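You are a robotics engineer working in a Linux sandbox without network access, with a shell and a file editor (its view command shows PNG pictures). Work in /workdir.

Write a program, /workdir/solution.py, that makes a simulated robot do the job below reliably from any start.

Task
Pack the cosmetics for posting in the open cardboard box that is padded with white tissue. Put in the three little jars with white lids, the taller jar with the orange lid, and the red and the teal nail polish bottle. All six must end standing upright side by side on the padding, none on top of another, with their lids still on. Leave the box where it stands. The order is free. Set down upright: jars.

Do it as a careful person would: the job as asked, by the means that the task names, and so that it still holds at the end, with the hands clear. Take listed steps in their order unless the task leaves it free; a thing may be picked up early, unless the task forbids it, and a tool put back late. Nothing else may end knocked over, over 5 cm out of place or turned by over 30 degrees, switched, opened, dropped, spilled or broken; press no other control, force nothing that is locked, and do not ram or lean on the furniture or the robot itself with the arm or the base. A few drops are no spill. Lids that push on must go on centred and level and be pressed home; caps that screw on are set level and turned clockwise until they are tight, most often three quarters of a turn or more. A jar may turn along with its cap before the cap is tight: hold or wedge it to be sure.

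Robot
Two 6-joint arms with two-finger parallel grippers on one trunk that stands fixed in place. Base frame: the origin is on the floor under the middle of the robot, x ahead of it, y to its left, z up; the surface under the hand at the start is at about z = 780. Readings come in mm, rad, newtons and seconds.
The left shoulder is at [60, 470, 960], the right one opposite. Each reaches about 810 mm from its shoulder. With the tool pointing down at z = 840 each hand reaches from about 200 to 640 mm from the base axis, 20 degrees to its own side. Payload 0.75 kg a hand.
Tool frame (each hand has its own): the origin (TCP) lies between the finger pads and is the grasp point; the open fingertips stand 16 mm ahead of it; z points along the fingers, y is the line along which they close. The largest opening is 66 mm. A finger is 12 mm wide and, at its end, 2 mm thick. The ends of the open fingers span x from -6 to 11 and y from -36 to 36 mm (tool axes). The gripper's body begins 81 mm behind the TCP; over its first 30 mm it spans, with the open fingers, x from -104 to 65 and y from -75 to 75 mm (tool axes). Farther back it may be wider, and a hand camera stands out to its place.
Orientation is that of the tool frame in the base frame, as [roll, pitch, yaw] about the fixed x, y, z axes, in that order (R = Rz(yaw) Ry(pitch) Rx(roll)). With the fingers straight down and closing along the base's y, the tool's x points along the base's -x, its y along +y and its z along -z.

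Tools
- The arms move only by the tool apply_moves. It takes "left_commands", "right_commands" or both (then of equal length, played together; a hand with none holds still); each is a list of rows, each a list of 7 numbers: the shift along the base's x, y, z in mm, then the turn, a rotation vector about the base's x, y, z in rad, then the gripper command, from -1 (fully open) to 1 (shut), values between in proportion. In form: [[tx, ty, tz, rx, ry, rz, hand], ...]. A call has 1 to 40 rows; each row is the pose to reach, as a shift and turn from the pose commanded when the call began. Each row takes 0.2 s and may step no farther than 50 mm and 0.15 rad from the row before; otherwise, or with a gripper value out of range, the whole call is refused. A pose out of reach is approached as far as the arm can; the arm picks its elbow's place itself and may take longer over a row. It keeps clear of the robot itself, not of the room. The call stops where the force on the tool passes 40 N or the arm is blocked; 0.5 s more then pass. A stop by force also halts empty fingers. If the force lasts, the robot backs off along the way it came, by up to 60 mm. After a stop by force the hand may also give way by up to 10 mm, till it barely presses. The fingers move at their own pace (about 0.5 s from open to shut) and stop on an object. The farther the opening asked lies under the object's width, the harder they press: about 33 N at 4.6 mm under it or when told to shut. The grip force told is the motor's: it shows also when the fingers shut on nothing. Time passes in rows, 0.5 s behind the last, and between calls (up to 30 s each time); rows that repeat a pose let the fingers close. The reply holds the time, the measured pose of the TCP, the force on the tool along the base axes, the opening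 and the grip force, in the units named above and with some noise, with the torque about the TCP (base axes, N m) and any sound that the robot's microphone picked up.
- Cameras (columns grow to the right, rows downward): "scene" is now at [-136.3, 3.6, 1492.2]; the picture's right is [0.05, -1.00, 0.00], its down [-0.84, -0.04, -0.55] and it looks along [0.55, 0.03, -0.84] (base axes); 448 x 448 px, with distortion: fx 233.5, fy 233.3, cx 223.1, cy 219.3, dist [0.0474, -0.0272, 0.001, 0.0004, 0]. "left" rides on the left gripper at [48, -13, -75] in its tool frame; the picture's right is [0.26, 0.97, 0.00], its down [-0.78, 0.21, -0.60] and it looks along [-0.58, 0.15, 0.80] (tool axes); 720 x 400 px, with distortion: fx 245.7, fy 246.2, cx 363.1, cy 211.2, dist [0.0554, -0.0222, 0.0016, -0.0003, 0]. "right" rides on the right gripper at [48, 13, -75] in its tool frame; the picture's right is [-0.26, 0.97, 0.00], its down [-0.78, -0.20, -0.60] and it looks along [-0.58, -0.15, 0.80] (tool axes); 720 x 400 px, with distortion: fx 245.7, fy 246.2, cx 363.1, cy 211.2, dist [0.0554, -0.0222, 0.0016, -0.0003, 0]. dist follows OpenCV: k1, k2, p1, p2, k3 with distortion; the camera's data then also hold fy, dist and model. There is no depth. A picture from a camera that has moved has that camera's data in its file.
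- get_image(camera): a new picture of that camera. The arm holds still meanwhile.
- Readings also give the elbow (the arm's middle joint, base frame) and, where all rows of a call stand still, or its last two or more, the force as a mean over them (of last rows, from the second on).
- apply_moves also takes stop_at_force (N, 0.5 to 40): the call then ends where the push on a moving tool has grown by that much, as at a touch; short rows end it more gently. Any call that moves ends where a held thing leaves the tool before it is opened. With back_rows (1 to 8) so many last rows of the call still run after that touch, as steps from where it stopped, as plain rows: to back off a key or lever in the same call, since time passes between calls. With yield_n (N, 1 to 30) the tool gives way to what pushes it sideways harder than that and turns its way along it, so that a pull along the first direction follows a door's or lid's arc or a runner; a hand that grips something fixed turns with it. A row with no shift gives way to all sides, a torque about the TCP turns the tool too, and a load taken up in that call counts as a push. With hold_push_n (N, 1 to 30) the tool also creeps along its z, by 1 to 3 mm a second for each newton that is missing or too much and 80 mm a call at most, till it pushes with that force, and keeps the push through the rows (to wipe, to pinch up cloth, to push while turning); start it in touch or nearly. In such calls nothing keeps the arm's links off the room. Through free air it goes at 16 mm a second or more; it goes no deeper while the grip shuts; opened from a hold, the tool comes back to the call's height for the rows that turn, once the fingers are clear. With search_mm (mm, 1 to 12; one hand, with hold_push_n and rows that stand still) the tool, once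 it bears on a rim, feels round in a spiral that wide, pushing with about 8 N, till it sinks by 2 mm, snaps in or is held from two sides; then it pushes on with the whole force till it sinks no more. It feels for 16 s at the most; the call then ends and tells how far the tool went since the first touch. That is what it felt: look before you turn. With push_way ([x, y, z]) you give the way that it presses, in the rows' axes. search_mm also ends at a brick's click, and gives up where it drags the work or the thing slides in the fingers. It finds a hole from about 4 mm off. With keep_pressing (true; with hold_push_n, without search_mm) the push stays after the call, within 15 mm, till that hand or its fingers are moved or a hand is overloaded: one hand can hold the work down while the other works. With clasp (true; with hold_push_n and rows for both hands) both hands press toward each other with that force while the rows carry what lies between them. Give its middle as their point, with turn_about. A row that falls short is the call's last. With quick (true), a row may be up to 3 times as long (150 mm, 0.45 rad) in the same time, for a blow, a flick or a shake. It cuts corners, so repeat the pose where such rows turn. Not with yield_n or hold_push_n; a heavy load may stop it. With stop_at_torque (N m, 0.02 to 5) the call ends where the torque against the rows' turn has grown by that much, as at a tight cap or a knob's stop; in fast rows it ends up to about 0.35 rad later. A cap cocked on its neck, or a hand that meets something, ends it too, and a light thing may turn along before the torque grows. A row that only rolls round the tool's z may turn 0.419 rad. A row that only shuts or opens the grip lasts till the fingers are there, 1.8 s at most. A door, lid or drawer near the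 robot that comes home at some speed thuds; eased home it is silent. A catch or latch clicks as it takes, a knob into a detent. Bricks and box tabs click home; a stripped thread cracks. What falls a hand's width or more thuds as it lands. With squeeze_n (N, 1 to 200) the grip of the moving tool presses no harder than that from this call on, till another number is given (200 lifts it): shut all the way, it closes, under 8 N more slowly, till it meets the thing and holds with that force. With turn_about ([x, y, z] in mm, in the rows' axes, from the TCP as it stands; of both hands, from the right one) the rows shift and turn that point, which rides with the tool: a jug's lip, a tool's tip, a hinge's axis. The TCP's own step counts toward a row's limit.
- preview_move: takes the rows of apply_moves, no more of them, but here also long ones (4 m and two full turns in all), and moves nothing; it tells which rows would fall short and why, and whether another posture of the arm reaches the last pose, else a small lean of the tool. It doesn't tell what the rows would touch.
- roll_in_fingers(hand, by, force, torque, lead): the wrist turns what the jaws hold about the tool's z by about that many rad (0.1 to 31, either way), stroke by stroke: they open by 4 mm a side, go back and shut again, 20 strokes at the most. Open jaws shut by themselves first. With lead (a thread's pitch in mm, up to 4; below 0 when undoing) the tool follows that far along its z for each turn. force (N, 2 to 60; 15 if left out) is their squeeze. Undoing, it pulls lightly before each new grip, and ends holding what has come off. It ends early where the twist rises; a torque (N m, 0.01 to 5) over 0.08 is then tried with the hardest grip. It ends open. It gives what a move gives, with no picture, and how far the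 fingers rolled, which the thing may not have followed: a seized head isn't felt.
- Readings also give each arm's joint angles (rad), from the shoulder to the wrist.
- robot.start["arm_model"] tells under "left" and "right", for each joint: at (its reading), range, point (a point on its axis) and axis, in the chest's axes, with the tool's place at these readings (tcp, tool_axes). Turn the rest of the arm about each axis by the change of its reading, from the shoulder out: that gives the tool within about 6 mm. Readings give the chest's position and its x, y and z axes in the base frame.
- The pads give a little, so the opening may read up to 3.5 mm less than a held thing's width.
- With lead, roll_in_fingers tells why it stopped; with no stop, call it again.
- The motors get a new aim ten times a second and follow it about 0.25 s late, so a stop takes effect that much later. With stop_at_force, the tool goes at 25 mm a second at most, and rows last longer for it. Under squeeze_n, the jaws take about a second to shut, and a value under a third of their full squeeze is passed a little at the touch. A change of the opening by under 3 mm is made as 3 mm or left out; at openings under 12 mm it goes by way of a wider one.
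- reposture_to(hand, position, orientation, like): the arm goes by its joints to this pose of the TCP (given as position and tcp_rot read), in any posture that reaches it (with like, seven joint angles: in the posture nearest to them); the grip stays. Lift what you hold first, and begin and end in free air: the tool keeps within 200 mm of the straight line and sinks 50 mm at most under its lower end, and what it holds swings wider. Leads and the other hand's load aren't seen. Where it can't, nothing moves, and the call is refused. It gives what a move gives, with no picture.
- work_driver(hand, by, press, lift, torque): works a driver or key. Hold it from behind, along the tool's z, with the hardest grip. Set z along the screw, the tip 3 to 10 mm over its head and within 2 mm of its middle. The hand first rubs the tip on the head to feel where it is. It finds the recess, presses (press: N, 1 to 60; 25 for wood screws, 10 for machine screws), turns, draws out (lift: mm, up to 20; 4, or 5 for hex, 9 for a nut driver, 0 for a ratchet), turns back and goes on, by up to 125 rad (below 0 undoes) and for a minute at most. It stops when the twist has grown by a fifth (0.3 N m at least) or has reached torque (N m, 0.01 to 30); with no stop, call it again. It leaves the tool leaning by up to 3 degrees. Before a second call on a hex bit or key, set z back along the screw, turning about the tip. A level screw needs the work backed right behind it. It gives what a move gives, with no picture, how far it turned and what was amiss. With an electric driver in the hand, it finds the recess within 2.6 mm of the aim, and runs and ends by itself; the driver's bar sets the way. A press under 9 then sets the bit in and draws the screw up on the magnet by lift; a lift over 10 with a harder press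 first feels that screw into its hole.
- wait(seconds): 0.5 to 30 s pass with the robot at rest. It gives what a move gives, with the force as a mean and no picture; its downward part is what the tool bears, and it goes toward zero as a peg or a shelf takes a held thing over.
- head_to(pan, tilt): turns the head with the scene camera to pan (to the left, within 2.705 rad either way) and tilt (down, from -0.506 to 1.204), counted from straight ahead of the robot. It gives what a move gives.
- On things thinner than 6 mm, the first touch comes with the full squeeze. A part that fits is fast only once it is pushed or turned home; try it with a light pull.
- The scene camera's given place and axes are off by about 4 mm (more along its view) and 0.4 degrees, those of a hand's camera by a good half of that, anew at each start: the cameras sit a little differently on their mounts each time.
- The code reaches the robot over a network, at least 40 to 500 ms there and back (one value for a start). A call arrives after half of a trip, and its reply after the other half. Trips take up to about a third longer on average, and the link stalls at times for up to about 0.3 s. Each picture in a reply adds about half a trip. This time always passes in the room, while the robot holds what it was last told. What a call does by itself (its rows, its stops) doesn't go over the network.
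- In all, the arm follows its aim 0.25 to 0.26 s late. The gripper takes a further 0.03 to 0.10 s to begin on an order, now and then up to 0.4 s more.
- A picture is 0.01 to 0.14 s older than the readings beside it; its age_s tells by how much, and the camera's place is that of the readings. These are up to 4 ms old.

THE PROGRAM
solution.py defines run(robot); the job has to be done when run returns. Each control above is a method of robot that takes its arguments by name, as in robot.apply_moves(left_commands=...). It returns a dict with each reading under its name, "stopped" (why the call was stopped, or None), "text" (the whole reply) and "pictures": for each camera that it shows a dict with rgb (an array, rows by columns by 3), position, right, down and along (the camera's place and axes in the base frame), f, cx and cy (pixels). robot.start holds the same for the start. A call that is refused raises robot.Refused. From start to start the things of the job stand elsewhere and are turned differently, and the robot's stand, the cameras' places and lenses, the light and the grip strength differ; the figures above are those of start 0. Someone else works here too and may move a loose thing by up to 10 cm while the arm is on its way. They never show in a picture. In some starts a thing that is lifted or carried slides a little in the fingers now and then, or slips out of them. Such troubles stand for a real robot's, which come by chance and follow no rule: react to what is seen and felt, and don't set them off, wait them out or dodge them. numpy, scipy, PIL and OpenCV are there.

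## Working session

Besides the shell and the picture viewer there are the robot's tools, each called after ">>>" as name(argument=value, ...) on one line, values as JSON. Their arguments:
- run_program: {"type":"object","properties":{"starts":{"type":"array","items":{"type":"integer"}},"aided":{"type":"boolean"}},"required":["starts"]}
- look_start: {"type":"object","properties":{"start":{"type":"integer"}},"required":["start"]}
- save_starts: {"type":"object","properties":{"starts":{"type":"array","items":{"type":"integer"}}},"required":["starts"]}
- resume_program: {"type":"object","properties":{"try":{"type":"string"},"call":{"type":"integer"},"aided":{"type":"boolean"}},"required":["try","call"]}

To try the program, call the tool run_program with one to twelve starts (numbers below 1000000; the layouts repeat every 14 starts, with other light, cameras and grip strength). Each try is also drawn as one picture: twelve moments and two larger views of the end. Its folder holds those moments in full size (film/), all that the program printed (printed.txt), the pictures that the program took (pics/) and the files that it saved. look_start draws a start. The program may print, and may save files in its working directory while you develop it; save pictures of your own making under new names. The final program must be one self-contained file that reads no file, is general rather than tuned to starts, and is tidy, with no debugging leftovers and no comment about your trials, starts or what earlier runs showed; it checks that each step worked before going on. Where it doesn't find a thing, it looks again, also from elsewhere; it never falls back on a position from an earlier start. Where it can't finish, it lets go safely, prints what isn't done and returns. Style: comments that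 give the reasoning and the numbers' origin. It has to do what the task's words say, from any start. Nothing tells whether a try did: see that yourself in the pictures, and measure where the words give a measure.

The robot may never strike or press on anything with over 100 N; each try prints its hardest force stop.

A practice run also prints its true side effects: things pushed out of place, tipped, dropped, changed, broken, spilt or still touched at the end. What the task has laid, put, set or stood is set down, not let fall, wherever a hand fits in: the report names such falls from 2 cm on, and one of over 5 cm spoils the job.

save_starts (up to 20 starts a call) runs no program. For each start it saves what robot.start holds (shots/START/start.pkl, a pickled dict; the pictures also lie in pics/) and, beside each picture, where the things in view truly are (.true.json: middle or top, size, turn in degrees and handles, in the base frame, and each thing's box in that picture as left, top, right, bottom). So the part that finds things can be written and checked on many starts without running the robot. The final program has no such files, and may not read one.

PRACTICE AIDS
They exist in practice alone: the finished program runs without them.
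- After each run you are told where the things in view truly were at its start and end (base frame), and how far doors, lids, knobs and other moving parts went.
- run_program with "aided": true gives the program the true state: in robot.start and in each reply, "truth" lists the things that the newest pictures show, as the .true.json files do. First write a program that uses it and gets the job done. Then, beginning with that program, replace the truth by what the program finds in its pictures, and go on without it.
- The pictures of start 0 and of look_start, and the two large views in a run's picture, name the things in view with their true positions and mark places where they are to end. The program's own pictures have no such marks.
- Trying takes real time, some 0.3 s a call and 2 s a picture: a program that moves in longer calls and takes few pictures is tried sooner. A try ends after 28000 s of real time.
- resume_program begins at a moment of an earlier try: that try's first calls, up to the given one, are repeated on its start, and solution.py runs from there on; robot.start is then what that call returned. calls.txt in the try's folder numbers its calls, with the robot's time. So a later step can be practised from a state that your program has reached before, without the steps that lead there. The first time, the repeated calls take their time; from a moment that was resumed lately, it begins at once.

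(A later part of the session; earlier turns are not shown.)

```bash
cd /workdir && sed -n 420,900p solution.py
```

```text
        for s in np.arange(8, length - 7, 5):
            spots.append([*(a + (b - a) * s / length), 0])
            tangents.append([*((b - a) / length), 0])

    def outline(pose):
        axes, tilt = turn(UP * pose[3]), turn([*pose[4:], 0])
        points, along = pivot + (pose[:3] + spots @ axes.T - pivot) @ tilt, tangents @ axes.T @ tilt
        # Where the dark inner face of a wall shows, the picture brightens at the rim.
        inner_face = ((view.eye - points) * np.cross(UP, along)).sum(1) > 10
        return points, along, np.where(inner_face, -1, 0)

    return fit_outline(view, view.grey, outline, [*box[:2], RIM, box[2], 0, 0], sigma, 1.2)


def refit_box(view, box, within, tcp, least=0.65):
    """The box near `box` in a hand's view and the rim's height as seen; None if under `least` of the rim fits.

    With the arm's posture the hand tilts by a degree or two that no reading shows, which
    would shift far parts of the rim by a centimetre. So the view is set level by the rim.
    """
    # Many guesses are tried, since the print on the walls has rim-like edges too.
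    guesses = view.grid(box, within, 9.0, box[2]).reshape(-1, 3)
    fits = [fit_box(view, guess, [3.5, 3.5, 3, 0.025, 0.0175, 0.0175], tcp) for guess in guesses]
    # Where the picture leaves a choice, the nearer place wins.
    pose, share = max(fits, key=lambda fit: fit[1] - 0.11 * np.linalg.norm(fit[0][:2] - box[:2]) / within)
    if share < least:
        return None
    tilt = turn([*pose[4:], 0])
    view.eye, view.axes = tcp + tilt @ (view.eye - tcp), tilt @ view.axes
    return pose[[0, 1, 3]], pose[2]


def search_box(view):
    """Find the box as a pale rectangle of its size, then fit its rim; None if it isn't seen."""
    pitch, best = 4.0, (0.0, None)
    # Padding and outer walls make one pale patch, which lies a little under half the box's height.
    grid = view.grid(WORK_AREA[0], WORK_AREA[1] + 60, pitch, TABLE + 8)
    offsets = view.grid((0, 0), 160, pitch, 0)[..., :2]
    allowed = (abs(grid[..., :2] - WORK_AREA[0]) <= WORK_AREA[1]).all(2)
    for yaw in np.radians(np.arange(0, 180, 5)):
        outside = (abs(base_to_box(np.array([0, 0, yaw]), offsets)) - BOX_HALF).max(2)
        score = view.match('pale', grid, outside < 0, abs(outside - 20) < 10) * allowed
        if score.max() > best[0]:
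            best = score.max(), np.r_[grid.reshape(-1, 3)[score.argmax(), :2], yaw]
    if best[0] < 0.3:                        # a pale box on bare wood rates 1, a white lid under 0.1
        return None
    pose, share = fit_box(view, best[1], [8, 8, 0, 0.06, 0, 0], view.eye)
    return pose[[0, 1, 3]] if share > 0.5 else None


# ----------------------------------------------------------------- the hand

OPEN = 66.0                                  # largest opening
TIPS = 16.0                                  # the fingertips stand this far ahead of the TCP
PAD = 2.0                                    # the middle of the pads lies this far along the tool's x
CAMERA = np.array([48.0, 0.0, -75.0])        # about where either hand's camera sits
RELEASE = 9.0                                # the least opening beyond an item that frees it
# Points on the fingers' rail, on the camera, on the bracket opposite it and on the wrist.
BODY = np.array([(x, y, -81) for x in (-32, 30) for y in (-75, -40, 40, 75)]
                + [(x, y, z) for x, z in ((65, -70), (45, -70), (-104, -81), (-70, -81)) for y in (-22, 22)]
                + [(x, y, -170) for x in (-50, 50) for y in (-25, 25)])
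# Points on a finger's side toward the camera, from its pad outward: the inner edge and the boss at its root.
FINGER_SIDE = np.array([(15, 3, -10), (18, 4, -22), (21, 4, -34), (28, 4, -46), (28, 16, -46), (28, 27, -46)])
SHOULDER = {'left': np.array([60.0, 470.0, 960.0]), 'right': np.array([60.0, -470.0, 960.0])}
WRIST = 200.0                                # from the wrist's centre to the TCP (arm model)
ARM_WEIGHTS = np.array([1, 1, 1, WRIST, WRIST, WRIST])   # makes turns count like shifts
LINKS = 606.0                                # upper arm and forearm together (arm model)


def tool_axes(yaw, lean):
    """Fingers down, leaning by `lean` toward the heading `yaw`, closing across that heading."""
    cos, sin, down, ahead = np.broadcast_arrays(np.cos(yaw), np.sin(yaw), np.cos(lean), np.sin(lean))
    rows = [-down * cos, -sin, ahead * cos, -down * sin, cos, ahead * sin, -ahead, 0 * cos, -down]
    return np.stack(rows, -1).reshape(*cos.shape, 3, 3)


def heading(axes):
    return wrap(bearing(axes[..., 1]) - np.pi / 2)


def leaning(axes):
    return np.arctan2(-axes[..., 2, 0], -axes[..., 2, 2])


def finger_points(width, side):
    """Points on a finger's back in tool axes, from its taper in the hand's pictures."""
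    back = np.arange(0.0, 71, 10)
    y = side * (width / 2 + np.minimum(2 + 0.42 * back, 27))
    return np.vstack([np.c_[x, y, TIPS - back] for x in (-3 - 0.42 * back, 3 - 0.1 * back, 9 + 0.25 * back)])


def hand_points(width):
    finger = np.vstack([finger_points(width, 1), FINGER_SIDE + [0, width / 2, 0]])
    return np.vstack([BODY, finger, finger * [1, -1, 1]])


def finger_outline(pose):
    """The edges of the open fingers that stand against the table in the hand's picture."""
    points, tangents = [], []
    for side in (1, -1):
        corners = np.array([[18, 51.7, -29], [8.3, 33.3, TIPS], [-1.2, 33, TIPS], [-18.8, 38.7, -29]]) * [1, side, 1]
        for a, b, count in zip(corners, corners[1:], (14, 8, 14)):
            points += [a + (b - a) * s for s in np.linspace(0.15, 0.85, count)]
            tangents += [side * (b - a) / np.linalg.norm(b - a)] * count
    return np.array(points) + pose, np.array(tangents), -np.ones(len(points))


class Arm:
    """One arm, moved and read in true coordinates as far as its calibration goes."""

    # Friction holds each joint until its aim is this far off, shoulder to wrist: half of
    # what the joint readings lose at each reversal. At the shoulder that is a centimetre.
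    PLAY = np.array([0.002, 0.019, 0.006, 0.0005, 0.003, 0.0005])
    JOINTS = [0, 1, 3, 4, 5, 6]              # the third of the seven readings is a dummy

    def __init__(self, robot, side):
        self.robot, self.side = robot, side
        self.model = robot.start['arm_model'][side]
        self.zero_errors = np.zeros(6)       # true angle less reading, for each joint
        self.offset = np.zeros(3)            # shift into the frame of the head camera
        self.camera_shift = np.zeros(3)      # true place of the camera less the given one
        self.camera_shifts, self.sightings = [], []
        self.box = None                      # the box as this arm's camera places it
        self.slack = self.push = np.zeros(6)         # each joint's aim less its angle
        self.opening = OPEN
        self.read(robot.start)
        # The hand's picture ends about along the tool's z. This is the normal of that edge.
        picture = robot.start['pictures'][side]
        edge = self.mount(picture)[1] @ [0, 1, 0.9 * picture['cy'] / picture['fy']]
        self.picture_edge = edge / edge[0]

    @property
    def shoulder(self):
        return SHOULDER[self.side] + self.offset

    def chain(self, angles):
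        """Place and axes of the tool at these joint angles, and the Jacobian."""
        rotation, shift, points, axes = np.eye(3), np.zeros(3), [], []
        for joint, angle in zip(self.JOINTS, angles):
            point, axis = np.array(self.model['point'][joint]), np.array(self.model['axis'][joint])
            points.append(rotation @ point + shift)
            axes.append(rotation @ axis)
            rotation = rotation @ turn(axis * (angle - self.model['at'][joint]))
            shift = points[-1] - rotation @ point
        tcp = rotation @ self.model['tcp'] + shift
        return tcp, rotation, np.vstack([np.cross(axes, tcp - np.array(points)).T, np.array(axes).T])

    def true_pose(self, reading, zero_errors, offset):
        position, axes, angles, told = reading
        true = self.chain(angles + zero_errors)
        return position + true[0] - told[0] + offset, true[1] @ told[1].T @ axes

    def read(self, reply):
        self.angles = np.array(reply[self.side + '_joint angles'])[self.JOINTS]
        self.reading = (np.array(reply[self.side + '_position'], float),
                        Rotation.from_euler('xyz', reply[self.side + '_tcp_rot']).as_matrix(),
                        self.angles, self.chain(self.angles))
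        self.position, self.axes = self.true_pose(self.reading, self.zero_errors, self.offset)
        self.width = reply[self.side + '_gripper_width']

    def play(self, path):
        """Send a list of (angles, slack) as rows, with the present opening; False if stopped."""
        before = self.angles
        poses = [self.chain(angles + slack)[:2] for angles, slack in [(before, self.slack), *path]]
        grip = 1 - 2 * self.opening / OPEN
        for first in range(0, len(path), 40):
            (origin, axes), *rest = poses[first:first + 41]
            rows = [np.r_[position - origin, turn_vector(turned @ axes.T), grip].tolist() for position, turned in rest]
            reply = self.robot.apply_moves(**{self.side + '_commands': rows})
            self.read(reply)
            if reply['stopped']:
                self.slack = np.zeros(6)
                return False
        # A joint that moved is at the end of its play; one that stuck has built up a push.
        angles, slack = path[-1]
        self.push = (slack + angles - self.angles).clip(-self.PLAY - 0.04, self.PLAY + 0.04)
        self.slack = np.where(abs(self.angles - before) > 0.003, slack.clip(-self.PLAY, self.PLAY), self.push)
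        return True

    def reach_for(self, angles, position, axes):
        """Joint angles near the given ones that bring the chain to this pose."""
        for _ in range(2):
            tcp, turned, jacobian = self.chain(angles + self.zero_errors)
            lack = np.r_[position - tcp, turn_vector(axes @ turned.T)] * ARM_WEIGHTS
            jacobian = jacobian * ARM_WEIGHTS[:, None]
            # The slight damping only tells where the arm is stretched or the wrist straight.
            angles = angles + np.linalg.solve(jacobian.T @ jacobian + 30 * np.eye(6), jacobian.T @ lack)
            angles[2] = max(angles[2], 0.5)          # the elbow is straight at 0.2
        return angles

    def move(self, position, axes):
        """Go straight to a pose; False if the arm was stopped.

        The rows ask for what the readings still lack, and each joint that reverses is
        sent through its play at once. Without that the tool strays by up to 20 mm.
        """
        shift, rotation = position - self.position, turn_vector(axes @ self.axes.T)
        # Under half of what a row may do, which leaves room for the play and carries gently.
        count = int(max(np.linalg.norm(shift) / 20, np.linalg.norm(rotation) / 0.07)) + 1
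        origin, turned, _ = self.chain(self.angles + self.zero_errors)
        angles, slack, path = self.angles, self.slack, []
        for part in np.arange(1, count + 1) / count:
            after = self.reach_for(angles, origin + part * shift, turn(part * rotation) @ turned)
            way = np.sign(after - angles) * (abs(after - angles) > 0.0007)
            wanted = np.where(way * slack < self.PLAY * abs(way), way * self.PLAY, slack)
            if not path and abs(wanted - slack).max() > 0.02:
                path += [(angles, (slack + wanted) / 2), (angles, wanted)]
            angles, slack = after, wanted
            path.append((angles, slack))
        # After a longer way the soft joints need about half a second more to come to rest.
        return self.play(path + path[-1:] * (3 if count > 2 else 0))

    def lower(self, xy, axes, z, fine_below):
        """Go straight down to `z` or to a touch; True at a touch.

        The force readings are blurred by friction, but a touch is plain in the height,
        which stops following. The soft joints press 0.5 to 1.4 N for each mm that it
        lacks. Where no touch is due, more must be lacking than the play can explain.
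        """
        lack, straightening = 0.0, 3
        while self.position[2] > z + 1:
            height = self.position[2]
            step = min(np.clip(height - fine_below, 4, 4 if lack else 12), max(height - z, 2))
            if straightening and np.linalg.norm(xy - self.position[:2]) > 2.5 and height > fine_below:
                step, straightening = 4, straightening - 1
            if not self.move(np.r_[xy, height - step], axes):
                return True
            gone = max(height - self.position[2], 0)         # a rise is a joint's play, not a touch
            lack = 0.0 if gone > 0.6 * step else lack + step - gone
            if lack:                         # against a hindrance even a joint that moves is strained
                self.slack = self.push
            if lack > (7 if height < fine_below else 15):
                return True
        return False

    def grip(self, opening):
        """Take any push back, so that the hand won't drop, and set the fingers."""
        slack = self.slack.clip(-self.PLAY / 2, self.PLAY / 2)
        if (abs(self.slack) > self.PLAY + 0.004).any():
            self.play([(self.angles, (slack + self.slack) / 2), (self.angles, slack)])
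        self.opening = min(opening, OPEN)
        self.play([(self.angles, self.slack)] * 3)           # the fingers take up to a second

    def picture(self):
        return self.robot.get_image(camera=self.side)['pictures'][self.side]

    def look(self):
        return self.view(self.picture())

    def mount(self, picture):
        """The camera's given place and axes in tool axes."""
        position, axes = self.reading[:2]
        return (axes.T @ (picture['position'] - position),
                axes.T @ np.array([picture['right'], picture['down'], picture['along']]).T)

    def view(self, picture):
        """The hand's picture from where the camera truly is, with the fingers masked."""
        eye, axes = self.mount(picture)
        view = View(picture, self.position + self.axes @ (eye + self.camera_shift), self.axes @ axes)
        for side in (1, -1):
            finger = np.vstack([finger_points(self.width, side), [-19, side * (self.width / 2 + 4), -29]])
            view.hide(self.position + finger @ self.axes.T, 6)
        view.read_colours()
        return view

    def find_camera(self, picture):
        """Learn how far the camera is off its given place, by where it shows the open fingers."""
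        view = self.view(picture)
        view.eye, view.axes = self.mount(picture)
        view.free[:] = 1
        pose, _ = fit_outline(view, view.grey, finger_outline, np.zeros(3), [1.5, 1.5, 2.5], 0.2)
        self.camera_shifts.append(-pose)
        self.camera_shift = np.median(self.camera_shifts, axis=0)

    def learn(self, view, marks):
        """Refit the joints' zero errors to all marks so far; returns where this view now has these.

        A mark is (its place by the head camera, its place in this view, its half width).
        Constant errors in the joints explain the hand's true pose to a millimetre or two.
        """
        eye = self.axes.T @ (view.eye - self.position)
        self.sightings.append((self.reading, eye, [(tuple(place), radius, self.axes.T @ (seen - self.position))
                                                   for place, seen, radius in marks]))
        places = sorted({mark[0] for sighting in self.sightings for mark in sighting[2]})
        # What each unknown may come to: the joints' errors, the offset, and each place's
        # error. Among themselves the head camera has the caps to 2 mm.
        spread = np.r_[np.radians([1.2, 1, 1.2, 2, 2.5, 3]), 10, 10, 1.5, [2, 2] * len(places)]

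        def misses(x):
            values, out = x * spread, [x]
            for reading, eye, marks in self.sightings:
                position, axes = self.true_pose(reading, values[:6], values[6:9])
                for place, radius, seen in marks:
                    nudge = values[9:].reshape(-1, 2)[places.index(place)]
                    miss = axes.T @ (np.r_[nudge, 0] + place - position) - seen
                    # The direction is good to a mm; the distance comes from the mark's
                    # half width, which is good to a quarter of a pixel.
                    distance = np.linalg.norm(seen - eye)
                    ray = (seen - eye) / distance
                    blur = 1 + distance ** 2 / (4 * view.focal[0] * radius)
                    out += [miss - ray * (miss @ ray), [miss @ ray / blur]]
            return np.concatenate(out)

        values = least_squares(misses, 0 * spread, loss='soft_l1', f_scale=2, max_nfev=15).x * spread
        self.zero_errors, self.offset = values[:6], values[6:9]
        self.position, self.axes = self.true_pose(self.reading, self.zero_errors, self.offset)
        return [self.position + self.axes @ seen for _, _, seen in self.sightings[-1][2]]


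# ----------------------------------------------------------------- planning
# The hand comes straight down, and all it could hit are upright prisms. So only its
# lowest pose needs checking. Poses come in arrays, and so do the gaps that they leave.

CARRY = 20.0                                 # a carried thing clears what it passes by this much
# Farther back the hand hides the item from its camera, farther on the camera gets too low.
LEANS = np.linspace(-0.2, 0.55, 11)


def prism_gap(beside, above):
    """Least distance from a prism, given how far points are beside it and above its top."""
    return np.where((beside > 0) & (above > 0), np.sqrt(beside ** 2 + above ** 2), np.maximum(beside, above)).min(-1)


def posed(points, places, axes):
    """x, y and z of a body's points, with one row for each of its poses."""
    turned = (axes.reshape(-1, 3) @ points.T.astype(axes.dtype)).reshape(len(axes), 3, -1)
    return (turned + places[..., None]).transpose(1, 0, 2)


def item_gaps(points, prisms):
    return [prism_gap(np.sqrt((points[0] - x) ** 2 + (points[1] - y) ** 2) - radius, points[2] - top)
            for x, y, radius, top in prisms]


def wall_gap(points, inside):
    """The distance from the walls of a body given in the box's axes, inside or outside it."""
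    u, v = abs(points[0]), abs(points[1])
    if inside:
        return prism_gap(np.minimum(BOX_INNER[0] - u, BOX_INNER[1] - v), points[2] - RIM)
    return prism_gap(np.maximum(u - BOX_HALF[0], v - BOX_HALF[1]), points[2] - RIM)


def risk(gaps):
    """One number to minimise: each 3 mm less of a gap counts e times more."""
    return sum(np.exp(-np.clip(gap, -60, 60) / 3) for gap in gaps)


def posture_risk(shoulder, tcp, axes, rise):
    """How badly the arm suits a hand that has to get to `tcp` and to `rise` above it."""
    fingers = axes[..., 2]
    wrist = tcp - WRIST * fingers - shoulder
    out, low = np.hypot(wrist[:, 0], wrist[:, 1]), wrist[:, 2]
    outward = (fingers[:, :2] * wrist[:, :2]).sum(1) / out
    # Upper arm and forearm are alike, so the forearm dips by half the elbow's bend.
    slopes = [np.arctan2(z, out) - np.arccos(np.minimum(np.hypot(out, z) / LINKS, 1)) for z in (low, low + rise)]
    # Near a straight wrist its two rolling joints swing wildly; it folds by 2.2 rad at most.
    bend = np.sin(slopes[0]) * outward - np.cos(slopes[0]) * fingers[:, 2]
    fold = np.cos(slopes[1]) * outward + np.sin(slopes[1]) * fingers[:, 2]
    # Upright hands are liked a little better, and the last joint stays within 2 rad of its 3.
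    roll = abs(wrap(heading(axes) - bearing(wrist)))
    return (risk([LINKS - 12 - np.hypot(out, low + rise), 60 * (bend - 0.2), 100 * (fold + 0.55)])
            + 0.3 * np.minimum(1 - fingers[:, 2] ** 2, 0.3) + 0.003 * roll ** 2 + 10 * (roll - 2).clip(0))


def rise_over(packed):
    """How far above the box's floor an item is carried in."""
    return max([RIM - FLOOR] + [item.height for item in packed]) + CARRY + 3


def packing_risk(plans, todo, packed, release=RELEASE):
    """Risk of each plan: an array of (u, v, yaw, lean) for each item, in the box's axes."""
    total = 0
    standing = [(item, *item.spot) for item in packed]
    for (item, shoulder, grasp_risks), (u, v, yaw, lean) in zip(todo, plans.transpose(1, 2, 0)):
        axes = tool_axes(yaw, lean)
        tcp = np.c_[u, v, np.full_like(u, FLOOR + item.grip)] - PAD * axes[..., 0]
        hand = posed(hand_points(2 * item.cap + release), tcp, axes)
        gaps = [wall_gap(hand, True), np.minimum(BOX_INNER[0] - abs(u), BOX_INNER[1] - abs(v)) - item.radius - 1]
        gaps += [np.hypot(u - x, v - y) - 10 for x, y in item.bumps]
        for other, x, y in standing:
            gaps += item_gaps(hand, other.prisms((*np.float32([x, y]).reshape(2, -1, 1), FLOOR)))
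            gaps.append(np.hypot(u - x, v - y) - item.radius - other.radius - 1)
        # The item stays upright, so it has to be picked up with the same lean.
        total = (total + risk(gaps) + np.interp(lean, LEANS, grasp_risks)
                 + posture_risk(shoulder, tcp, axes, rise_over(other for other, *_ in standing)))
        standing.append((item, u, v))
    return total


def release_opening(step, entry, packed):
    """How wide to open in the box, so as to touch neither the item nor what is round it."""
    releases = np.arange(RELEASE, 18, 2)
    risks = [packing_risk(step[None, None], [entry], packed, release) + 2 * risk([release / 2]) for release in releases]
    return 2 * entry[0].cap + releases[np.argmin(risks)]


def plan_packing(todo, packed, hint=None):
    """Choose spot, heading and lean for all items still to pack, by evolving many plans.

    `todo` holds each item, its arm's shoulder in the box's axes and the risk of
    picking it up at each of LEANS. `hint` is an earlier plan to go on from.
    """
    count, rounds = 96, 200 * len(todo) // (1 if hint is None else 4)
    each = np.arange(count)
    headings = [bearing(-shoulder) for _, shoulder, _ in todo]

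    def fresh():
        plans = RNG.uniform(-1, 1, (count, len(todo), 4)) * [85, 30, 1.5, 0.4]
        plans[..., 2] += headings
        return plans

    def rate(plans):
        plans[..., 3] = plans[..., 3].clip(LEANS[0], LEANS[-1])
        return packing_risk(plans.astype(np.float32), todo, packed)

    plans = fresh()
    if hint is not None:
        plans[:count // 4] = hint
    risks = rate(plans)
    for step in range(rounds):
        varied = plans.copy()
        one, other = RNG.integers(0, len(todo), (2, count))
        kind = RNG.random(count)
        nudges = RNG.normal(size=plans.shape) * [20, 12, 0.6, 0.15] * np.exp(RNG.uniform(-3, 0, (count, 1, 1)))
        nudges *= RNG.random(plans.shape) < 0.6
        # Mostly one item is nudged; else it is placed anew, two swap spots, or all are nudged.
        varied[each, one] += nudges[each, one]
        varied[kind > 0.8] += nudges[kind > 0.8] / 4
        anew, swap = kind < 0.1, (kind > 0.1) & (kind < 0.2)
        varied[anew, one[anew]] = fresh()[anew, one[anew]]
        varied[swap, one[swap], :2] = plans[swap, other[swap], :2]
        varied[swap, other[swap], :2] = plans[swap, one[swap], :2]
        new_risks = rate(varied)
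        better = new_risks < risks
        plans[better], risks[better] = varied[better], new_risks[better]
        if step > rounds / 3 and step % (rounds // 12) == 0:      # the better half multiplies
            keep = np.tile(np.argsort(risks)[:count // 2], 2)
            plans, risks = plans[keep], risks[keep]
    return plans[risks.argmin()]


class Table:
    """What stands on the table, and how a hand gets at things there."""

    CLUTTER = TABLE + 55                     # the manicure things at the back are about so high

    def __init__(self, box, items):
        self.box, self.items = box, items
        # Between the places where the items first stand the table is free; 110 mm
        # behind the farthest, other things begin.
        places = np.array([box[:2]] + [item.last for item in items if item.last is not None])
        self.strip = places.min(0) - 20, places.max(0) + 20
        self.clutter = places[:, 0].max() + 110

    def prisms(self, but=None):
        found = []
        for item in self.items:
            if item.spot is not None:
                found += item.prisms(np.r_[box_to_base(self.box, item.spot), FLOOR])
            elif item.foot is not None and item is not but:
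                found += item.prisms(item.foot, item.axis)
        return found

    def clear_height(self, points, way):
        """The TCP's height at which a body clears all that is within 30 mm of its way."""
        parts, height = np.linspace(0, 1, 12)[:, None], TABLE
        for (start, first), (end, last) in zip(way, way[1:]):
            x, y, z = posed(points, (start + parts * (end - start)) * [1, 1, 0],
                            turn(parts * turn_vector(last @ first.T)) @ first)
            near_box = (abs(base_to_box(self.box, np.stack([x, y], -1))) < BOX_HALF + 30).all(-1)
            tops = [np.where(near_box, RIM + 3, TABLE), np.where(x > self.clutter - 30, self.CLUTTER, TABLE)]
            tops += [np.where(np.hypot(x - u, y - v) < radius + 30, top, TABLE) for u, v, radius, top in self.prisms()]
            height = max(height, (np.max(tops, axis=0) + CARRY - z).max())
        return height

    def crowding(self, item, points):
        """The risk that bodies at the item's place touch the box or something else."""
        x, y, z = points
        u, v = np.moveaxis(base_to_box(self.box, np.stack([x, y], -1)), -1, 0)
        gaps = np.array([wall_gap((u, v, z), False), *item_gaps(points, self.prisms(item))])
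        # The things at the back have gaps between them, so their zone is only shunned.
```

```bash
cd /workdir && sed -n 900,1383p solution.py
```

```text
        # The things at the back have gaps between them, so their zone is only shunned.
        return risk(gaps - 4) + (10 - prism_gap(self.clutter - x, z - self.CLUTTER)).clip(0) / 30

    def hand_risk(self, item, shoulder, tcp, axes, opening):
        hand = posed(hand_points(opening), tcp, axes)
        return (self.crowding(item, hand) + risk([hand[2, :, :len(BODY)].min(1) - TABLE - 6])
                + posture_risk(shoulder, tcp, axes, 115))

    def grasps(self, item, shoulder, leans):
        """For each lean: the best heading to take a standing item with, and its risk."""
        yaws = np.radians(np.arange(-180, 180, 5))
        axes = tool_axes(yaws, leans[:, None]).reshape(-1, 3, 3)
        risks = self.hand_risk(item, shoulder, item.foot + item.grip * UP - PAD * axes[..., 0], axes, item.opening)
        risks = risks.reshape(len(leans), -1)
        return yaws[risks.argmin(1)], risks.min(1)

    def plan_turning(self, item, shoulder, count=12000):
        """Choose among many random ways to take a lying item and to put it down again.

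        Fingers that slant toward its foot by 45 degrees slant the other way once it
        stands. If it is only shifted, there must be room for that at its new place.
        Returns the tool's pose for taking, the foot and the tool's axes for putting,
        and its width where it is taken.
        """
        upright, by_cap, flip = RNG.random(count) < 0.6, RNG.random(count) < 0.5, RNG.choice([-1, 1], count)
        along = np.where(by_cap, (item.neck + item.height) / 2, 0.6 * item.neck)[:, None]
        width = 2 * np.where(by_cap, item.cap, item.body)
        tilt = RNG.uniform(-0.35, 0.35, count) * (RNG.random(count) < 0.3)       # away from a wall
        opening = min(2 * item.body + 20, OPEN)

        def side_grasp(foot, axis, slant, tilt):
            axes = turn(axis * tilt[:, None]) @ tool_axes(bearing(axis * flip[:, None]), -flip * slant)
            tcp = foot + axis * along - PAD * axes[..., 0]
            lowest = posed(hand_points(opening)[len(BODY):], 0 * tcp, axes)[2].min(1)
            tcp[:, 2] = np.maximum(tcp[:, 2], TABLE + 3 - lowest)
            return tcp, axes, self.hand_risk(item, shoulder, tcp, axes, opening)

        slant = np.where(upright, RNG.uniform(0.5, 1.05, count), RNG.uniform(-0.5, 0.5, count))
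        tcp, axes, risks = side_grasp(item.foot, item.axis, slant, tilt)
        turns = (turn(UP * RNG.uniform(-np.pi, np.pi, (count, 1)))
                 @ turn(np.cross(item.axis, UP) * np.pi / 2 * upright[:, None]))
        low, high = np.clip(item.last - 130, *self.strip), np.clip(item.last + 130, *self.strip)
        feet = np.c_[RNG.uniform(low, high, (count, 2)), np.where(upright, TABLE, item.foot[2])]
        feet[:, :2] -= (turns @ item.axis)[:, :2] * item.height / 2
        put = turns @ axes
        risks += self.hand_risk(item, shoulder, feet + np.einsum('nij,nj->ni', turns, tcp - item.foot), put, opening)
        # At its new place it needs room all round for the next grasp.
        middle = (item.foot + item.top) / 2
        risks += self.crowding(item, posed((item.hull() - middle) * 1.6 + middle - item.foot, feet, turns))
        lying_axes = np.where(upright[:, None], item.axis, turns @ item.axis)
        risks += np.where(upright, 0, 1 + side_grasp(feet, lying_axes, 0.6, 0 * tilt)[2])
        best = np.argmin(risks + 5 * tilt ** 2 + 0.001 * np.linalg.norm(feet[:, :2] - item.last, axis=1))
        return (tcp[best], axes[best]), (feet[best], put[best]), width[best]


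# ------------------------------------------------------------------ the job

# Here a hand hides nothing from the head camera and is out of the other arm's way.
PARK = {'left': np.array([300.0, 380.0, 1060.0]), 'right': np.array([300.0, -380.0, 1060.0])}
HOVER = 42.0                                 # from a cap to the TCP for the aiming look
CRUISE = TABLE + 145                         # here the fingertips pass over the tallest item
SETBACKS, SEARCHES = 10, 3                   # an item is given up after so many of either


class Surprise(Exception):
    """Something is not as expected, so the table has to be looked over anew."""


class Job:
    def __init__(self, robot):
        self.robot = robot
        self.arms = [Arm(robot, side) for side in ('left', 'right')]
        self.arm = None                      # the one at work
        self.items = cosmetics()
        self.overview = self.table = None    # the head's last view, and what is known from it
        self.plan = {}                       # item: (u, v, yaw, lean) in the box's axes
        self.held = None
        self.load = None                     # the held item's hull in tool axes
        self.home = None                     # where it was taken: its foot and the tool's axes
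        self.gripped = 0.0                   # the opening when it was taken

    def packed(self):
        return [item for item in self.items if item.spot is not None]

    def queue(self):
        """The items still to see to, in the order for that."""
        def rank(item):
            # A missing one may be in the others' way; if it isn't found, they may be hiding it.
            if item.foot is None:
                return 2 if item.searches else -1
            # A tall one that lies waits till there is room to stand it up.
            return int(item.lying and item.colour != 'white')

        return sorted((item for item in self.items if (item.spot is None or item.in_doubt)
                       and item.setbacks < SETBACKS and item.searches < SEARCHES), key=rank)

    def arm_for(self, xy):
        return self.arms[int(xy[1] < 0)]

    # Moving about

    def travel(self, position, axes, arm=None):
        """Rise as far as need be, cross over to `position` and come down to it."""
        arm = arm or self.arm
        ends = [(arm.position, arm.axes), (position, axes)]
        # A hand that leans far is set upright for the way, which keeps the wrist off its limits.
        inner = [(p, a if abs(leaning(a)) < 0.6 else tool_axes(heading(a), 0.0)) for p, a in ends]
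        # The wrist can't turn through its back, so a wide turn goes by way of the middle.
        rolls = [wrap(heading(a) - bearing(p - arm.shoulder)) for p, a in inner]
        if abs(rolls[0] - rolls[1]) > 2:
            middle, lean = (arm.position + position) / 2, np.mean([leaning(a) for _, a in inner])
            inner.insert(1, (middle, tool_axes(bearing(middle - arm.shoulder) + np.mean(rolls), lean)))
        way = [ends[0], *inner, ends[1]]
        height = CRUISE
        if self.held:
            height = self.table.clear_height(np.vstack([hand_points(arm.width), self.load]), way)
        way = [ends[0], *[(np.r_[p[:2], max(p[2], height)], a) for p, a in way], ends[1]]
        for before, after in zip(way, way[1:]):
            if np.linalg.norm(after[0] - before[0]) > 6 or abs(after[1] - before[1]).max() > 0.02:
                if not arm.move(*after):
                    raise Surprise('the %s arm was stopped on its way' % arm.side)

    def park(self, arm):
        if np.linalg.norm(arm.position - PARK[arm.side]) > 40:
            self.travel(PARK[arm.side], tool_axes(0.0, 0.0), arm)

    def take_arm(self, xy):
        """Get the arm on this side of the table ready for work, and the other out of its way."""
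        arm = self.arm_for(xy)
        self.park(self.arms[1 - self.arms.index(arm)])
        self.arm = arm
        if not arm.sightings:
            self.calibrate()
        if arm.box is None:
            self.place_box()
        return arm

    # Looking

    def look_at(self, points, distance, roll=0.0, lean=0.0):
        """The hand's view of some points, from as near the given posture as the arm reaches."""
        arm, middle = self.arm, points.mean(0)
        more_roll, more_lean = np.mgrid[-0.8:0.8:9j, 0:0.5:6j].reshape(2, -1)
        axes = tool_axes(bearing(middle - arm.shoulder) + roll + more_roll, np.minimum(lean + more_lean, 0.55))
        # The points go to the picture's upper edge, as far from the fingers as they can.
        aside = (((points - middle) @ axes + [0, 0, distance]) @ arm.picture_edge).max(1)
        tcp = middle + axes[..., 0] * aside[:, None] - axes @ (CAMERA + [0, 0, distance])
        tcp[:, 2] = np.maximum(tcp[:, 2], CRUISE)
        best = np.argmin(posture_risk(arm.shoulder, tcp, axes, 0) + more_roll ** 2 + more_lean ** 2)
        arm.opening = OPEN
        self.travel(tcp[best], axes[best])
        picture = arm.picture()
        if len(arm.camera_shifts) < 3 and arm.width > OPEN - 2:
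            arm.find_camera(picture)
        return arm.view(picture)

    def survey(self):
        """Find the box and the standing items with the head camera."""
        for arm in self.arms:
            self.park(arm)
        # At a tilt of 0.95 the table fills the middle of the picture.
        for pan, tilt in ((0.0, 0.95), (0.25, 0.8), (-0.25, 1.1)):
            self.robot.head_to(pan=pan, tilt=tilt)
            self.overview = View(self.robot.get_image(camera='scene')['pictures']['scene'])
            self.overview.read_colours()
            box = search_box(self.overview)
            if box is not None:
                break
        else:
            raise Surprise('the box is not to be seen')
        for colour in ('white', 'red', 'teal', 'orange'):
            group = [item for item in self.items if item.colour == colour and item.spot is None and not item.lying]
            if group:
                place_standing(self.overview, group, box)
        if self.table is None:
            self.table = Table(box, self.items)
        # The box looks alike from both ends, but the spots in it must keep their meaning.
        box[2] = self.table.box[2] + wrap(box[2] - self.table.box[2], np.pi)
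        if abs((box - self.table.box) * [1, 1, BOX_HALF[0]]).max() > 8:
            self.table.box = box
            for arm in self.arms:
                arm.box = None

    def calibrate(self):
        """Look at the items on the arm's side from three postures, and learn its errors from them."""
        arm = self.arm
        group = [item for item in self.items if item.standing and self.arm_for(item.foot) is arm]
        for distance, roll, lean in ((280, 0.0, 0.0), (220, 0.9, 0.0), (240, -0.6, 0.3)) if group else ():
            view = self.look_at(np.vstack([item.hull() for item in group]), distance, roll, lean)
            seen = [(item, sight(view, item, item.foot, 20 if arm.sightings else 40)) for item in group]
            arm.learn(view, [(item.top, top, item.cap) for item, top in seen if top is not None])

    def place_box(self):
        """Find the box as the arm's own camera has it; two views in a row have to agree."""
        arm, found = self.arm, []
        for roll, lean in ((0.5, 0.0), (-0.5, 0.0), (0.0, 0.3), (1.0, 0.2), (-0.2, 0.1)):
            view = self.look_at(rim_corners(self.table.box), 230, roll, lean)
            fit = refit_box(view, found[-1] if found else self.table.box, 18, arm.position)
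            found += fit[:1] if fit else []
            if len(found) > 1 and abs((found[-1] - found[-2]) * [1, 1, BOX_HALF[0]]).max() < 9:
                arm.box = (found[-1] + found[-2]) / 2
                return
        raise Surprise('the box is not where it stood')

    def inspect(self, points, roll):
        """Look into the box; returns the packed items that are seen standing, and notes where."""
        arm = self.arm
        view = self.look_at(points, 200, roll)
        box, rim = refit_box(view, arm.box, 9, arm.position) or (arm.box, RIM)
        seen = set()
        for item in self.packed():
            if item.shows_in_box:
                # A black cap has faint edges in the box's shade, but a fallen bottle would sink out of sight.
                foot = np.r_[box_to_base(box, item.spot), FLOOR + rim - RIM]
                top = sight(view, item, foot, 16, 2, 0.4 if item.bottle else 0.6)
                if top is not None:
                    item.spot, item.last, item.in_doubt, item.searches = base_to_box(box, top), top[:2], False, 0
                    seen.add(item)
        return seen

    def verify(self, item):
        """See that the item just packed stands, and so do the bottles, which tip easily.

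        Two of the jars vanish in the tissue; for them the touch at full depth has to do.
        """
        unseen = {other for other in self.packed() if other.bottle or other is item and item.shows_in_box}
        if unseen:
            unseen -= self.inspect(rim_corners(self.arm.box), 0.0)
        for other in self.packed():
            for roll in (0.7, -0.7):         # a wall or a taller item may hide it, but not from above
                if other in unseen:
                    area = View.grid(box_to_base(self.arm.box, other.spot), 30, 30, TISSUE)
                    unseen -= self.inspect(area.reshape(-1, 3), roll)
        # One in doubt is looked for like a missing one, but its spot is kept free meanwhile.
        for other in unseen:
            other.in_doubt = True
        if unseen:
            raise Surprise('not all that was packed is seen standing')

    def examine(self, view, item, xy, within):
        """The item's foot and axis if a hand's view shows it near `xy`, else None."""
        def vacant(place):
            return all(np.linalg.norm(place[:2] - other.last) > 25 for other in self.items
                       if other is not item and (other.foot is not None or other.spot is not None))

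        fits = [fit_lying(view, item, place, TABLE) for place, _ in search_colour(view, item, xy, within)[:4]
                if vacant(place) and not in_box(self.arm.box, place)]
        # Lying items rate about 0.6, standing ones and the things round about 0.3 or less.
        *lying, rating = max(fits, key=lambda fit: fit[2], default=(0,))
        if item.bottle and rating > 0.42:    # the end of its cap could pass for a standing one's top
            return lying
        for floor, inside in ((TABLE, False), (FLOOR, True)):
            for place, _ in search_standing(view, item, xy, within, floor)[:4]:
                if vacant(place) and in_box(self.arm.box, place) == inside:
                    top = sight(view, item, np.r_[place, floor], 6, 3)
                    if top is not None:
                        return np.r_[top[:2], floor], UP
        return lying if rating > 0.35 else None

    def find(self, item):
        """Look for an item where it last was, where the head camera shows its colour, then all over."""
        places = [] if item.last is None else [item.last]
        places += [xy for xy, _ in search_colour(self.overview, item, *WORK_AREA)[:3]]
        places += [self.table.box[:2], *[WORK_AREA[0] + [-20, y] for y in (130, 330, -330, -130)]]
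        for xy in places:
            self.take_arm(xy)
            before = None
            # Two views from different sides have to agree, which a look-alike seldom does.
            for roll, distance, within in ((0.0, 280, 110), (0.6, 220, 50), (-0.6, 220, 50)):
                # The hand stays before the things at the back, some of which are tall.
                area = View.grid(np.minimum(xy, [self.table.clutter, np.inf]), within, within, TABLE + 20)
                view = self.look_at(area.reshape(-1, 3), distance, roll + RNG.uniform(-0.2, 0.2))
                found = self.examine(view, item, xy, within)
                if found is None and before is None:
                    break
                if found is not None:
                    if before and np.linalg.norm(found[0] - before[0]) < 10 and found[1] @ before[1] > 0.96:
                        axis = found[1] + before[1]
                        item.settle((found[0] + before[0]) / 2, axis / np.linalg.norm(axis))
                        item.spot, item.in_doubt, item.searches = None, False, 0
                        if in_box(self.arm.box, item.foot):
                            item.foot, item.spot = None, base_to_box(self.arm.box, item.foot)
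                        return True
                    before, xy = found, (found[0] + found[1] * item.height / 2)[:2]
        return False

    # Handling

    def grasp(self, item, tcp, axes, opening, width):
        """Come down on an item and take it; `width` is what the fingers should find."""
        arm = self.arm
        arm.opening = opening
        # The fingertips may meet the table up to a centimetre early.
        near = max(tcp[2] + 4, TABLE + 12 - (hand_points(opening)[len(BODY):] @ axes[2]).min())
        if arm.lower(tcp[:2], axes, tcp[2], near) and arm.position[2] > near + 1:
            raise Surprise('the fingers met something on the way down to the %s' % item.name)
        load = (item.hull() - arm.position) @ arm.axes
        arm.grip(0)
        # The pads give, so the opening reads up to 3.5 mm less.
        if not -6 < arm.width - width < 2.5:
            raise Surprise('the fingers did not close on the %s' % item.name)
        # Closing, the fingers have brought it to their middle.
        self.load = load - [0, load[:2, 1].mean(), 0]
        self.held, self.home, self.gripped = item, (item.foot, arm.axes), arm.width
        item.foot = None

    def pick(self, item, lean):
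        """Take a standing item by its lid or cap, aiming with a look from just above."""
        arm = self.arm
        axes = tool_axes(self.table.grasps(item, arm.shoulder, np.array([lean]))[0][0], lean)
        arm.opening = OPEN
        self.travel(item.top - HOVER * axes[:, 2], axes)
        view = arm.look()
        top = sight(view, item, item.foot, 14)
        if top is None:
            item.foot = None
            raise Surprise('the %s is not where it stood' % item.name)
        top, = arm.learn(view, [(item.top, top, item.cap)])
        # The cap's size in the picture tells its height about as well as the arm's readings do.
        item.settle(np.r_[top[:2], (top[2] - item.height + TABLE) / 2], UP)
        self.grasp(item, item.foot + item.grip * UP - PAD * axes[:, 0], axes, item.opening, 2 * item.cap)

    def carried(self):
        """The held item's hull in the base frame."""
        return self.arm.position + self.load @ self.arm.axes.T

    def over(self, foot, axes):
        """The TCP's place that brings the held item's foot to this point."""
        return foot - axes @ self.load[0]

    def holding(self):
        return self.held is not None and self.arm.width > self.gripped - 5

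    def check_hold(self):
        """See whether the upright item has slid down in the fingers; returns the view."""
        arm, item, top = self.arm, self.held, self.carried()[1]
        if not self.holding():
            raise Surprise('the %s has slipped out' % item.name)
        view = arm.look()
        fits = [fit_cap(view, item, top - slide * UP, [1.5, 1.5, 3, 0]) for slide in (0, 8, 16, 24)]
        pose, share = max(fits, key=lambda fit: fit[1] - 0.005 * abs(fit[0][2] - top[2]))
        if share > 0.6 and pose[2] < top[2] - 4:
            self.load = self.load + (pose[:3] - top) @ arm.axes * [1, 0, 1]
        return view

    def set_down(self, foot, axes, opening, doubt=np.inf):
        """Lower the held item till it rests and leave it, unless that is over `doubt` too high."""
        arm, item, target = self.arm, self.held, self.over(foot, axes)
        # The surface is felt for from 9 mm before to 15 mm beyond where it is due.
        arm.lower(target[:2], axes, target[2] - 15, target[2] + 9)
        if not self.holding():
            raise Surprise('the %s has slipped out' % item.name)
        if self.carried()[0, 2] > foot[2] + doubt:
            self.check_hold()
            if self.carried()[0, 2] > foot[2] + doubt:
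                item.bumps.append(self.plan[item][:2])
                raise Surprise('the %s met something on its way down' % item.name)
        item.last = self.carried()[:2, :2].mean(0)
        self.let_go(opening)

    def let_go(self, opening):
        """Open, and draw the fingers straight up from where they held, the first part with care."""
        arm = self.arm
        xy, axes = arm.position[:2], arm.axes
        arm.grip(opening)
        self.held = None
        for z in (arm.position[2] + 10, arm.position[2] + 30, CRUISE):
            if CRUISE >= z > arm.position[2] + 5:
                arm.move(np.r_[xy, z], axes)

    def replan(self):
        """Plan for all that are left; returns the next one's step and its opening for letting go."""
        todo = [item for item in self.queue() if item.spot is None]
        entries = []
        for item in todo:
            shoulder = self.arm_for(self.table.box if item.last is None else item.last).shoulder
            entries.append((item, np.r_[base_to_box(self.table.box, shoulder), shoulder[2]],
                            self.table.grasps(item, shoulder, LEANS)[1] if item.standing else 0 * LEANS))
        hint = [self.plan[item] for item in todo] if set(todo) <= set(self.plan) else None
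        self.plan = dict(zip(todo, plan_packing(entries, self.packed(), hint)))
        return self.plan[todo[0]], release_opening(self.plan[todo[0]], entries[0], self.packed())

    def pack(self, item):
        """Move a standing item to its spot in the box."""
        arm = self.take_arm(item.foot)
        step, opening = self.replan()
        spot, (yaw, lean) = step[:2], step[2:]
        self.pick(item, lean)
        above = FLOOR + rise_over(self.packed())
        if not arm.move(self.over(np.r_[self.home[0][:2], above], arm.axes), arm.axes):
            raise Surprise('the %s came loose or was caught as it was lifted' % item.name)
        self.check_hold()
        if TIPS - self.load[1, 2] < 13:
            raise Surprise('the %s has slid to the fingertips' % item.name)
        axes = tool_axes(yaw + arm.box[2], lean)
        self.travel(self.over(np.r_[box_to_base(arm.box, spot), above], axes), axes)
        # The descent is aimed by the rim as it shows from here.
        view = self.check_hold()
        view.hide(self.carried(), 5)
        # A box that was slid lengthwise still fits with its long sides, which are 0.7 of the rim.
        # Once the box has been found anew, a poor fit is rather due to the light.
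        box, _ = refit_box(view, arm.box, 9, arm.position, 0.65 if item.setbacks else 0.85) or (None, None)
        if box is None:
            arm.box = None
            raise Surprise('the box is not where it stood')
        self.set_down(np.r_[box_to_base(box, spot), FLOOR], tool_axes(yaw + box[2], lean), opening, 10)
        item.spot = base_to_box(box, item.last)
        self.verify(item)

    def stand_up(self, item):
        """Stand a lying item up on the table or, where the hand has no room for that, shift it."""
        arm = self.take_arm(item.foot)
        take, put, width = self.table.plan_turning(item, arm.shoulder)
        arm.opening = min(width + 24, OPEN)
        # Below this height the way down is felt for; the open fingers still clear the item here.
        self.travel(take[0] + (2 * item.radius + 15) * UP, take[1])
        self.grasp(item, *take, arm.opening, width)
        self.travel(self.over(put[0] + 25 * UP, put[1]), put[1])
        self.set_down(*put, width + 20)

    def advance(self, item):
        """Take the next step with this item."""
        if item.standing:
            self.pack(item)
            return
        # One that lies may have been waiting for long, so it is looked at afresh.
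        item.foot = None
        if not self.find(item):
            item.searches += 1
            raise Surprise('the %s is not to be found' % item.name)
        if item.lying and item is self.queue()[0]:
            item.setbacks += 1
            self.stand_up(item)

    def recover(self):
        """Put back what the hand holds, let go, and raise the hand."""
        arm = self.arm
        if self.holding():
            foot, axes = self.home
            if np.linalg.norm(self.carried()[0, :2] - foot[:2]) > 15:
                self.travel(self.over(foot + 45 * UP, axes), axes)
            self.set_down(foot, axes, self.gripped + 18)
            return
        if self.held:
            self.held.last = self.carried()[0, :2]
        self.let_go(arm.opening or max(arm.width, self.gripped) + 12)

    def run(self):
        upset, mishaps = True, 0
        while self.queue() and mishaps < 3 * SETBACKS:
            item = None
            try:
                if upset:
                    if self.arm:
                        self.recover()
                    self.survey()
                    upset = False
                item = self.queue()[0]
                self.advance(item)
            except (Surprise, self.robot.Refused) as mishap:
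                print('Looking again:', mishap)
                upset, mishaps = True, mishaps + 1
                if item:
                    item.setbacks += 1
        self.finish(upset)

    def finish(self, upset):
        """Leave with empty hands, and tell what isn't done."""
        try:
            if upset and self.arm:
                self.recover()
            for arm in self.arms:
                self.park(arm)
        except (Surprise, self.robot.Refused) as mishap:
            print('The hands could not be cleared:', mishap)
        for item in self.items:
            if item.spot is None:
                print('Not done: the %s is not in the box.' % item.name)
            elif item.in_doubt:
                print('Not sure: the %s was set into the box but is not seen standing there.' % item.name)


def run(robot):
    Job(robot).run()
```

```bash
cd /workdir && ls runs | tail -20; ls runs/$(ls runs | tail -1); tail -3 runs/$(ls runs | tail -1)/calls.txt | cut -c1-200
```

```text
030_start222
030_start224
031_start212
031_start213
031_start221
032_start213
033_start213
034_start213
035_start230
035_start231
035_start232
035_start233
035_start234
035_start235
035_start236
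035_start237
035_start238
035_start239
035_start240
035_start241
calls.txt
film
film.png
pics
printed.txt
solution.py
219 334.7 s apply_moves
220 334.8 s get_image
221 340.6 s apply_moves
```

```bash
cd /workdir && cat > exp/zz_probe.py <<'EOF'
import numpy as np


def run(robot):
    seen = {}

    def note(reply):
        truth = reply.get('truth') or []
        things = truth.items() if isinstance(truth, dict) else [(t.get('name'), t) for t in truth]
        for name, thing in things:
            seen[name] = thing

    note(robot.start)
    note(robot.get_image(camera='scene'))
    for side, sign in (('left', 1), ('right', -1)):
        total = np.zeros(3)
        for shift in ([40, -sign * 230, 0], [0, -sign * 120, 0]):
            rows = [[*(np.array(shift) * k / 10), 0, 0, 0, -1] for k in range(1, 11)]
            robot.apply_moves(**{side + '_commands': [[float(v) for v in r] for r in rows]})
            total += shift
            note(robot.get_image(camera=side))
        rows = [[*(-total * k / 14), 0, 0, 0, -1] for k in range(1, 15)]
        robot.apply_moves(**{side + '_commands': [[float(v) for v in r] for r in rows]})
    for name, thing in seen.items():
        print(name, {k: v for k, v in thing.items() if k not in ('name', 'box', 'handles')})
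EOF
cp exp/zz_probe.py solution.py; ls shots | head -3; ls shots/0 shots/0/pics; head -c 1500 shots/0/pics/*scene*.true.json; for s in 230 231 232 233 234 235 236 237 238 239 240 241; do echo $s $(tail -1 runs/035_start$s/calls.txt); done
```

```text
0
1
10
shots/0:
pics
start.pkl

shots/0/pics:
000_left.json
000_left.png
000_left.true.json
000_right.json
000_right.png
000_right.true.json
000_scene.json
000_scene.png
000_scene.true.json
{"time_s": 0.0, "things": [{"name": "eye cream jar", "centre": [400.0, 240.0, 798.0], "size": [42.0, 42.0, 36.0], "yaw": -90.0, "tilt": 0, "foot_top_z": [780.0, 816.0], "box": [161, 200, 173, 209]}, {"name": "tissue box", "top": [396.0, 67.0, 783.0], "size": [222.0, 108.0], "yaw": -106.0}, {"name": "brow wax jar", "centre": [310.0, 240.0, 793.0], "size": [39.0, 39.0, 26.0], "yaw": -90.0, "tilt": 0, "foot_top_z": [780.0, 806.0], "box": [158, 222, 169, 228]}, {"name": "lip balm jar", "centre": [350.0, 310.0, 791.0], "size": [37.0, 37.0, 22.0], "yaw": -90.0, "tilt": 0, "foot_top_z": [780.0, 802.0]}, {"name": "red nail polish bottle", "centre": [400.0, -120.0, 809.0], "size": [31.0, 31.0, 58.0], "yaw": -90.0, "tilt": 0, "foot_top_z": [780.0, 838.0], "box": [259, 199, 269, 211]}, {"name": "teal nail polish bottle", "centre": [310.0, -120.0, 809.0], "size": [31.0, 31.0, 58.0], "yaw": -90.0, "tilt": 0, "foot_top_z": [780.0, 838.0], "box": [259, 219, 270, 232]}, {"name": "night cream jar", "centre": [350.0, -200.0, 822.0], "size": [45.0, 45.0, 85.0], "yaw": -90.0, "tilt": 0, "foot_top_z": [780.0, 865.0], "box": [279, 209, 296, 225]}, {"name": "teal nail polish cap", "centre": [310.0, -120.0, 836.0], "size": [18.0, 18.0, 32.0], "yaw": -90.0, "tilt": 0, "foot_top_z": [820.0, 852.0], "box": [263, 214, 269, 224]}, {"name": "red nail polish cap", "centre":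 [400.0, -120.0, 836.0], "size": [18.0, 18.0, 32.0], "yaw": -90.0, "tilt": 0, "foot_top_z": [820.0, 852.0], "box": [262, 194, 268, 204]230 225 355.9 s apply_moves
231 221 357.3 s apply_moves
232 224 336.0 s apply_moves
233 223 400.2 s apply_moves
234 221 367.9 s apply_moves
235 225 357.9 s apply_moves
236 221 379.0 s apply_moves
237 222 410.6 s apply_moves
238 310 539.8 s apply_moves
239 219 411.1 s apply_moves
240 225 352.8 s apply_moves
241 221 340.6 s apply_moves
```

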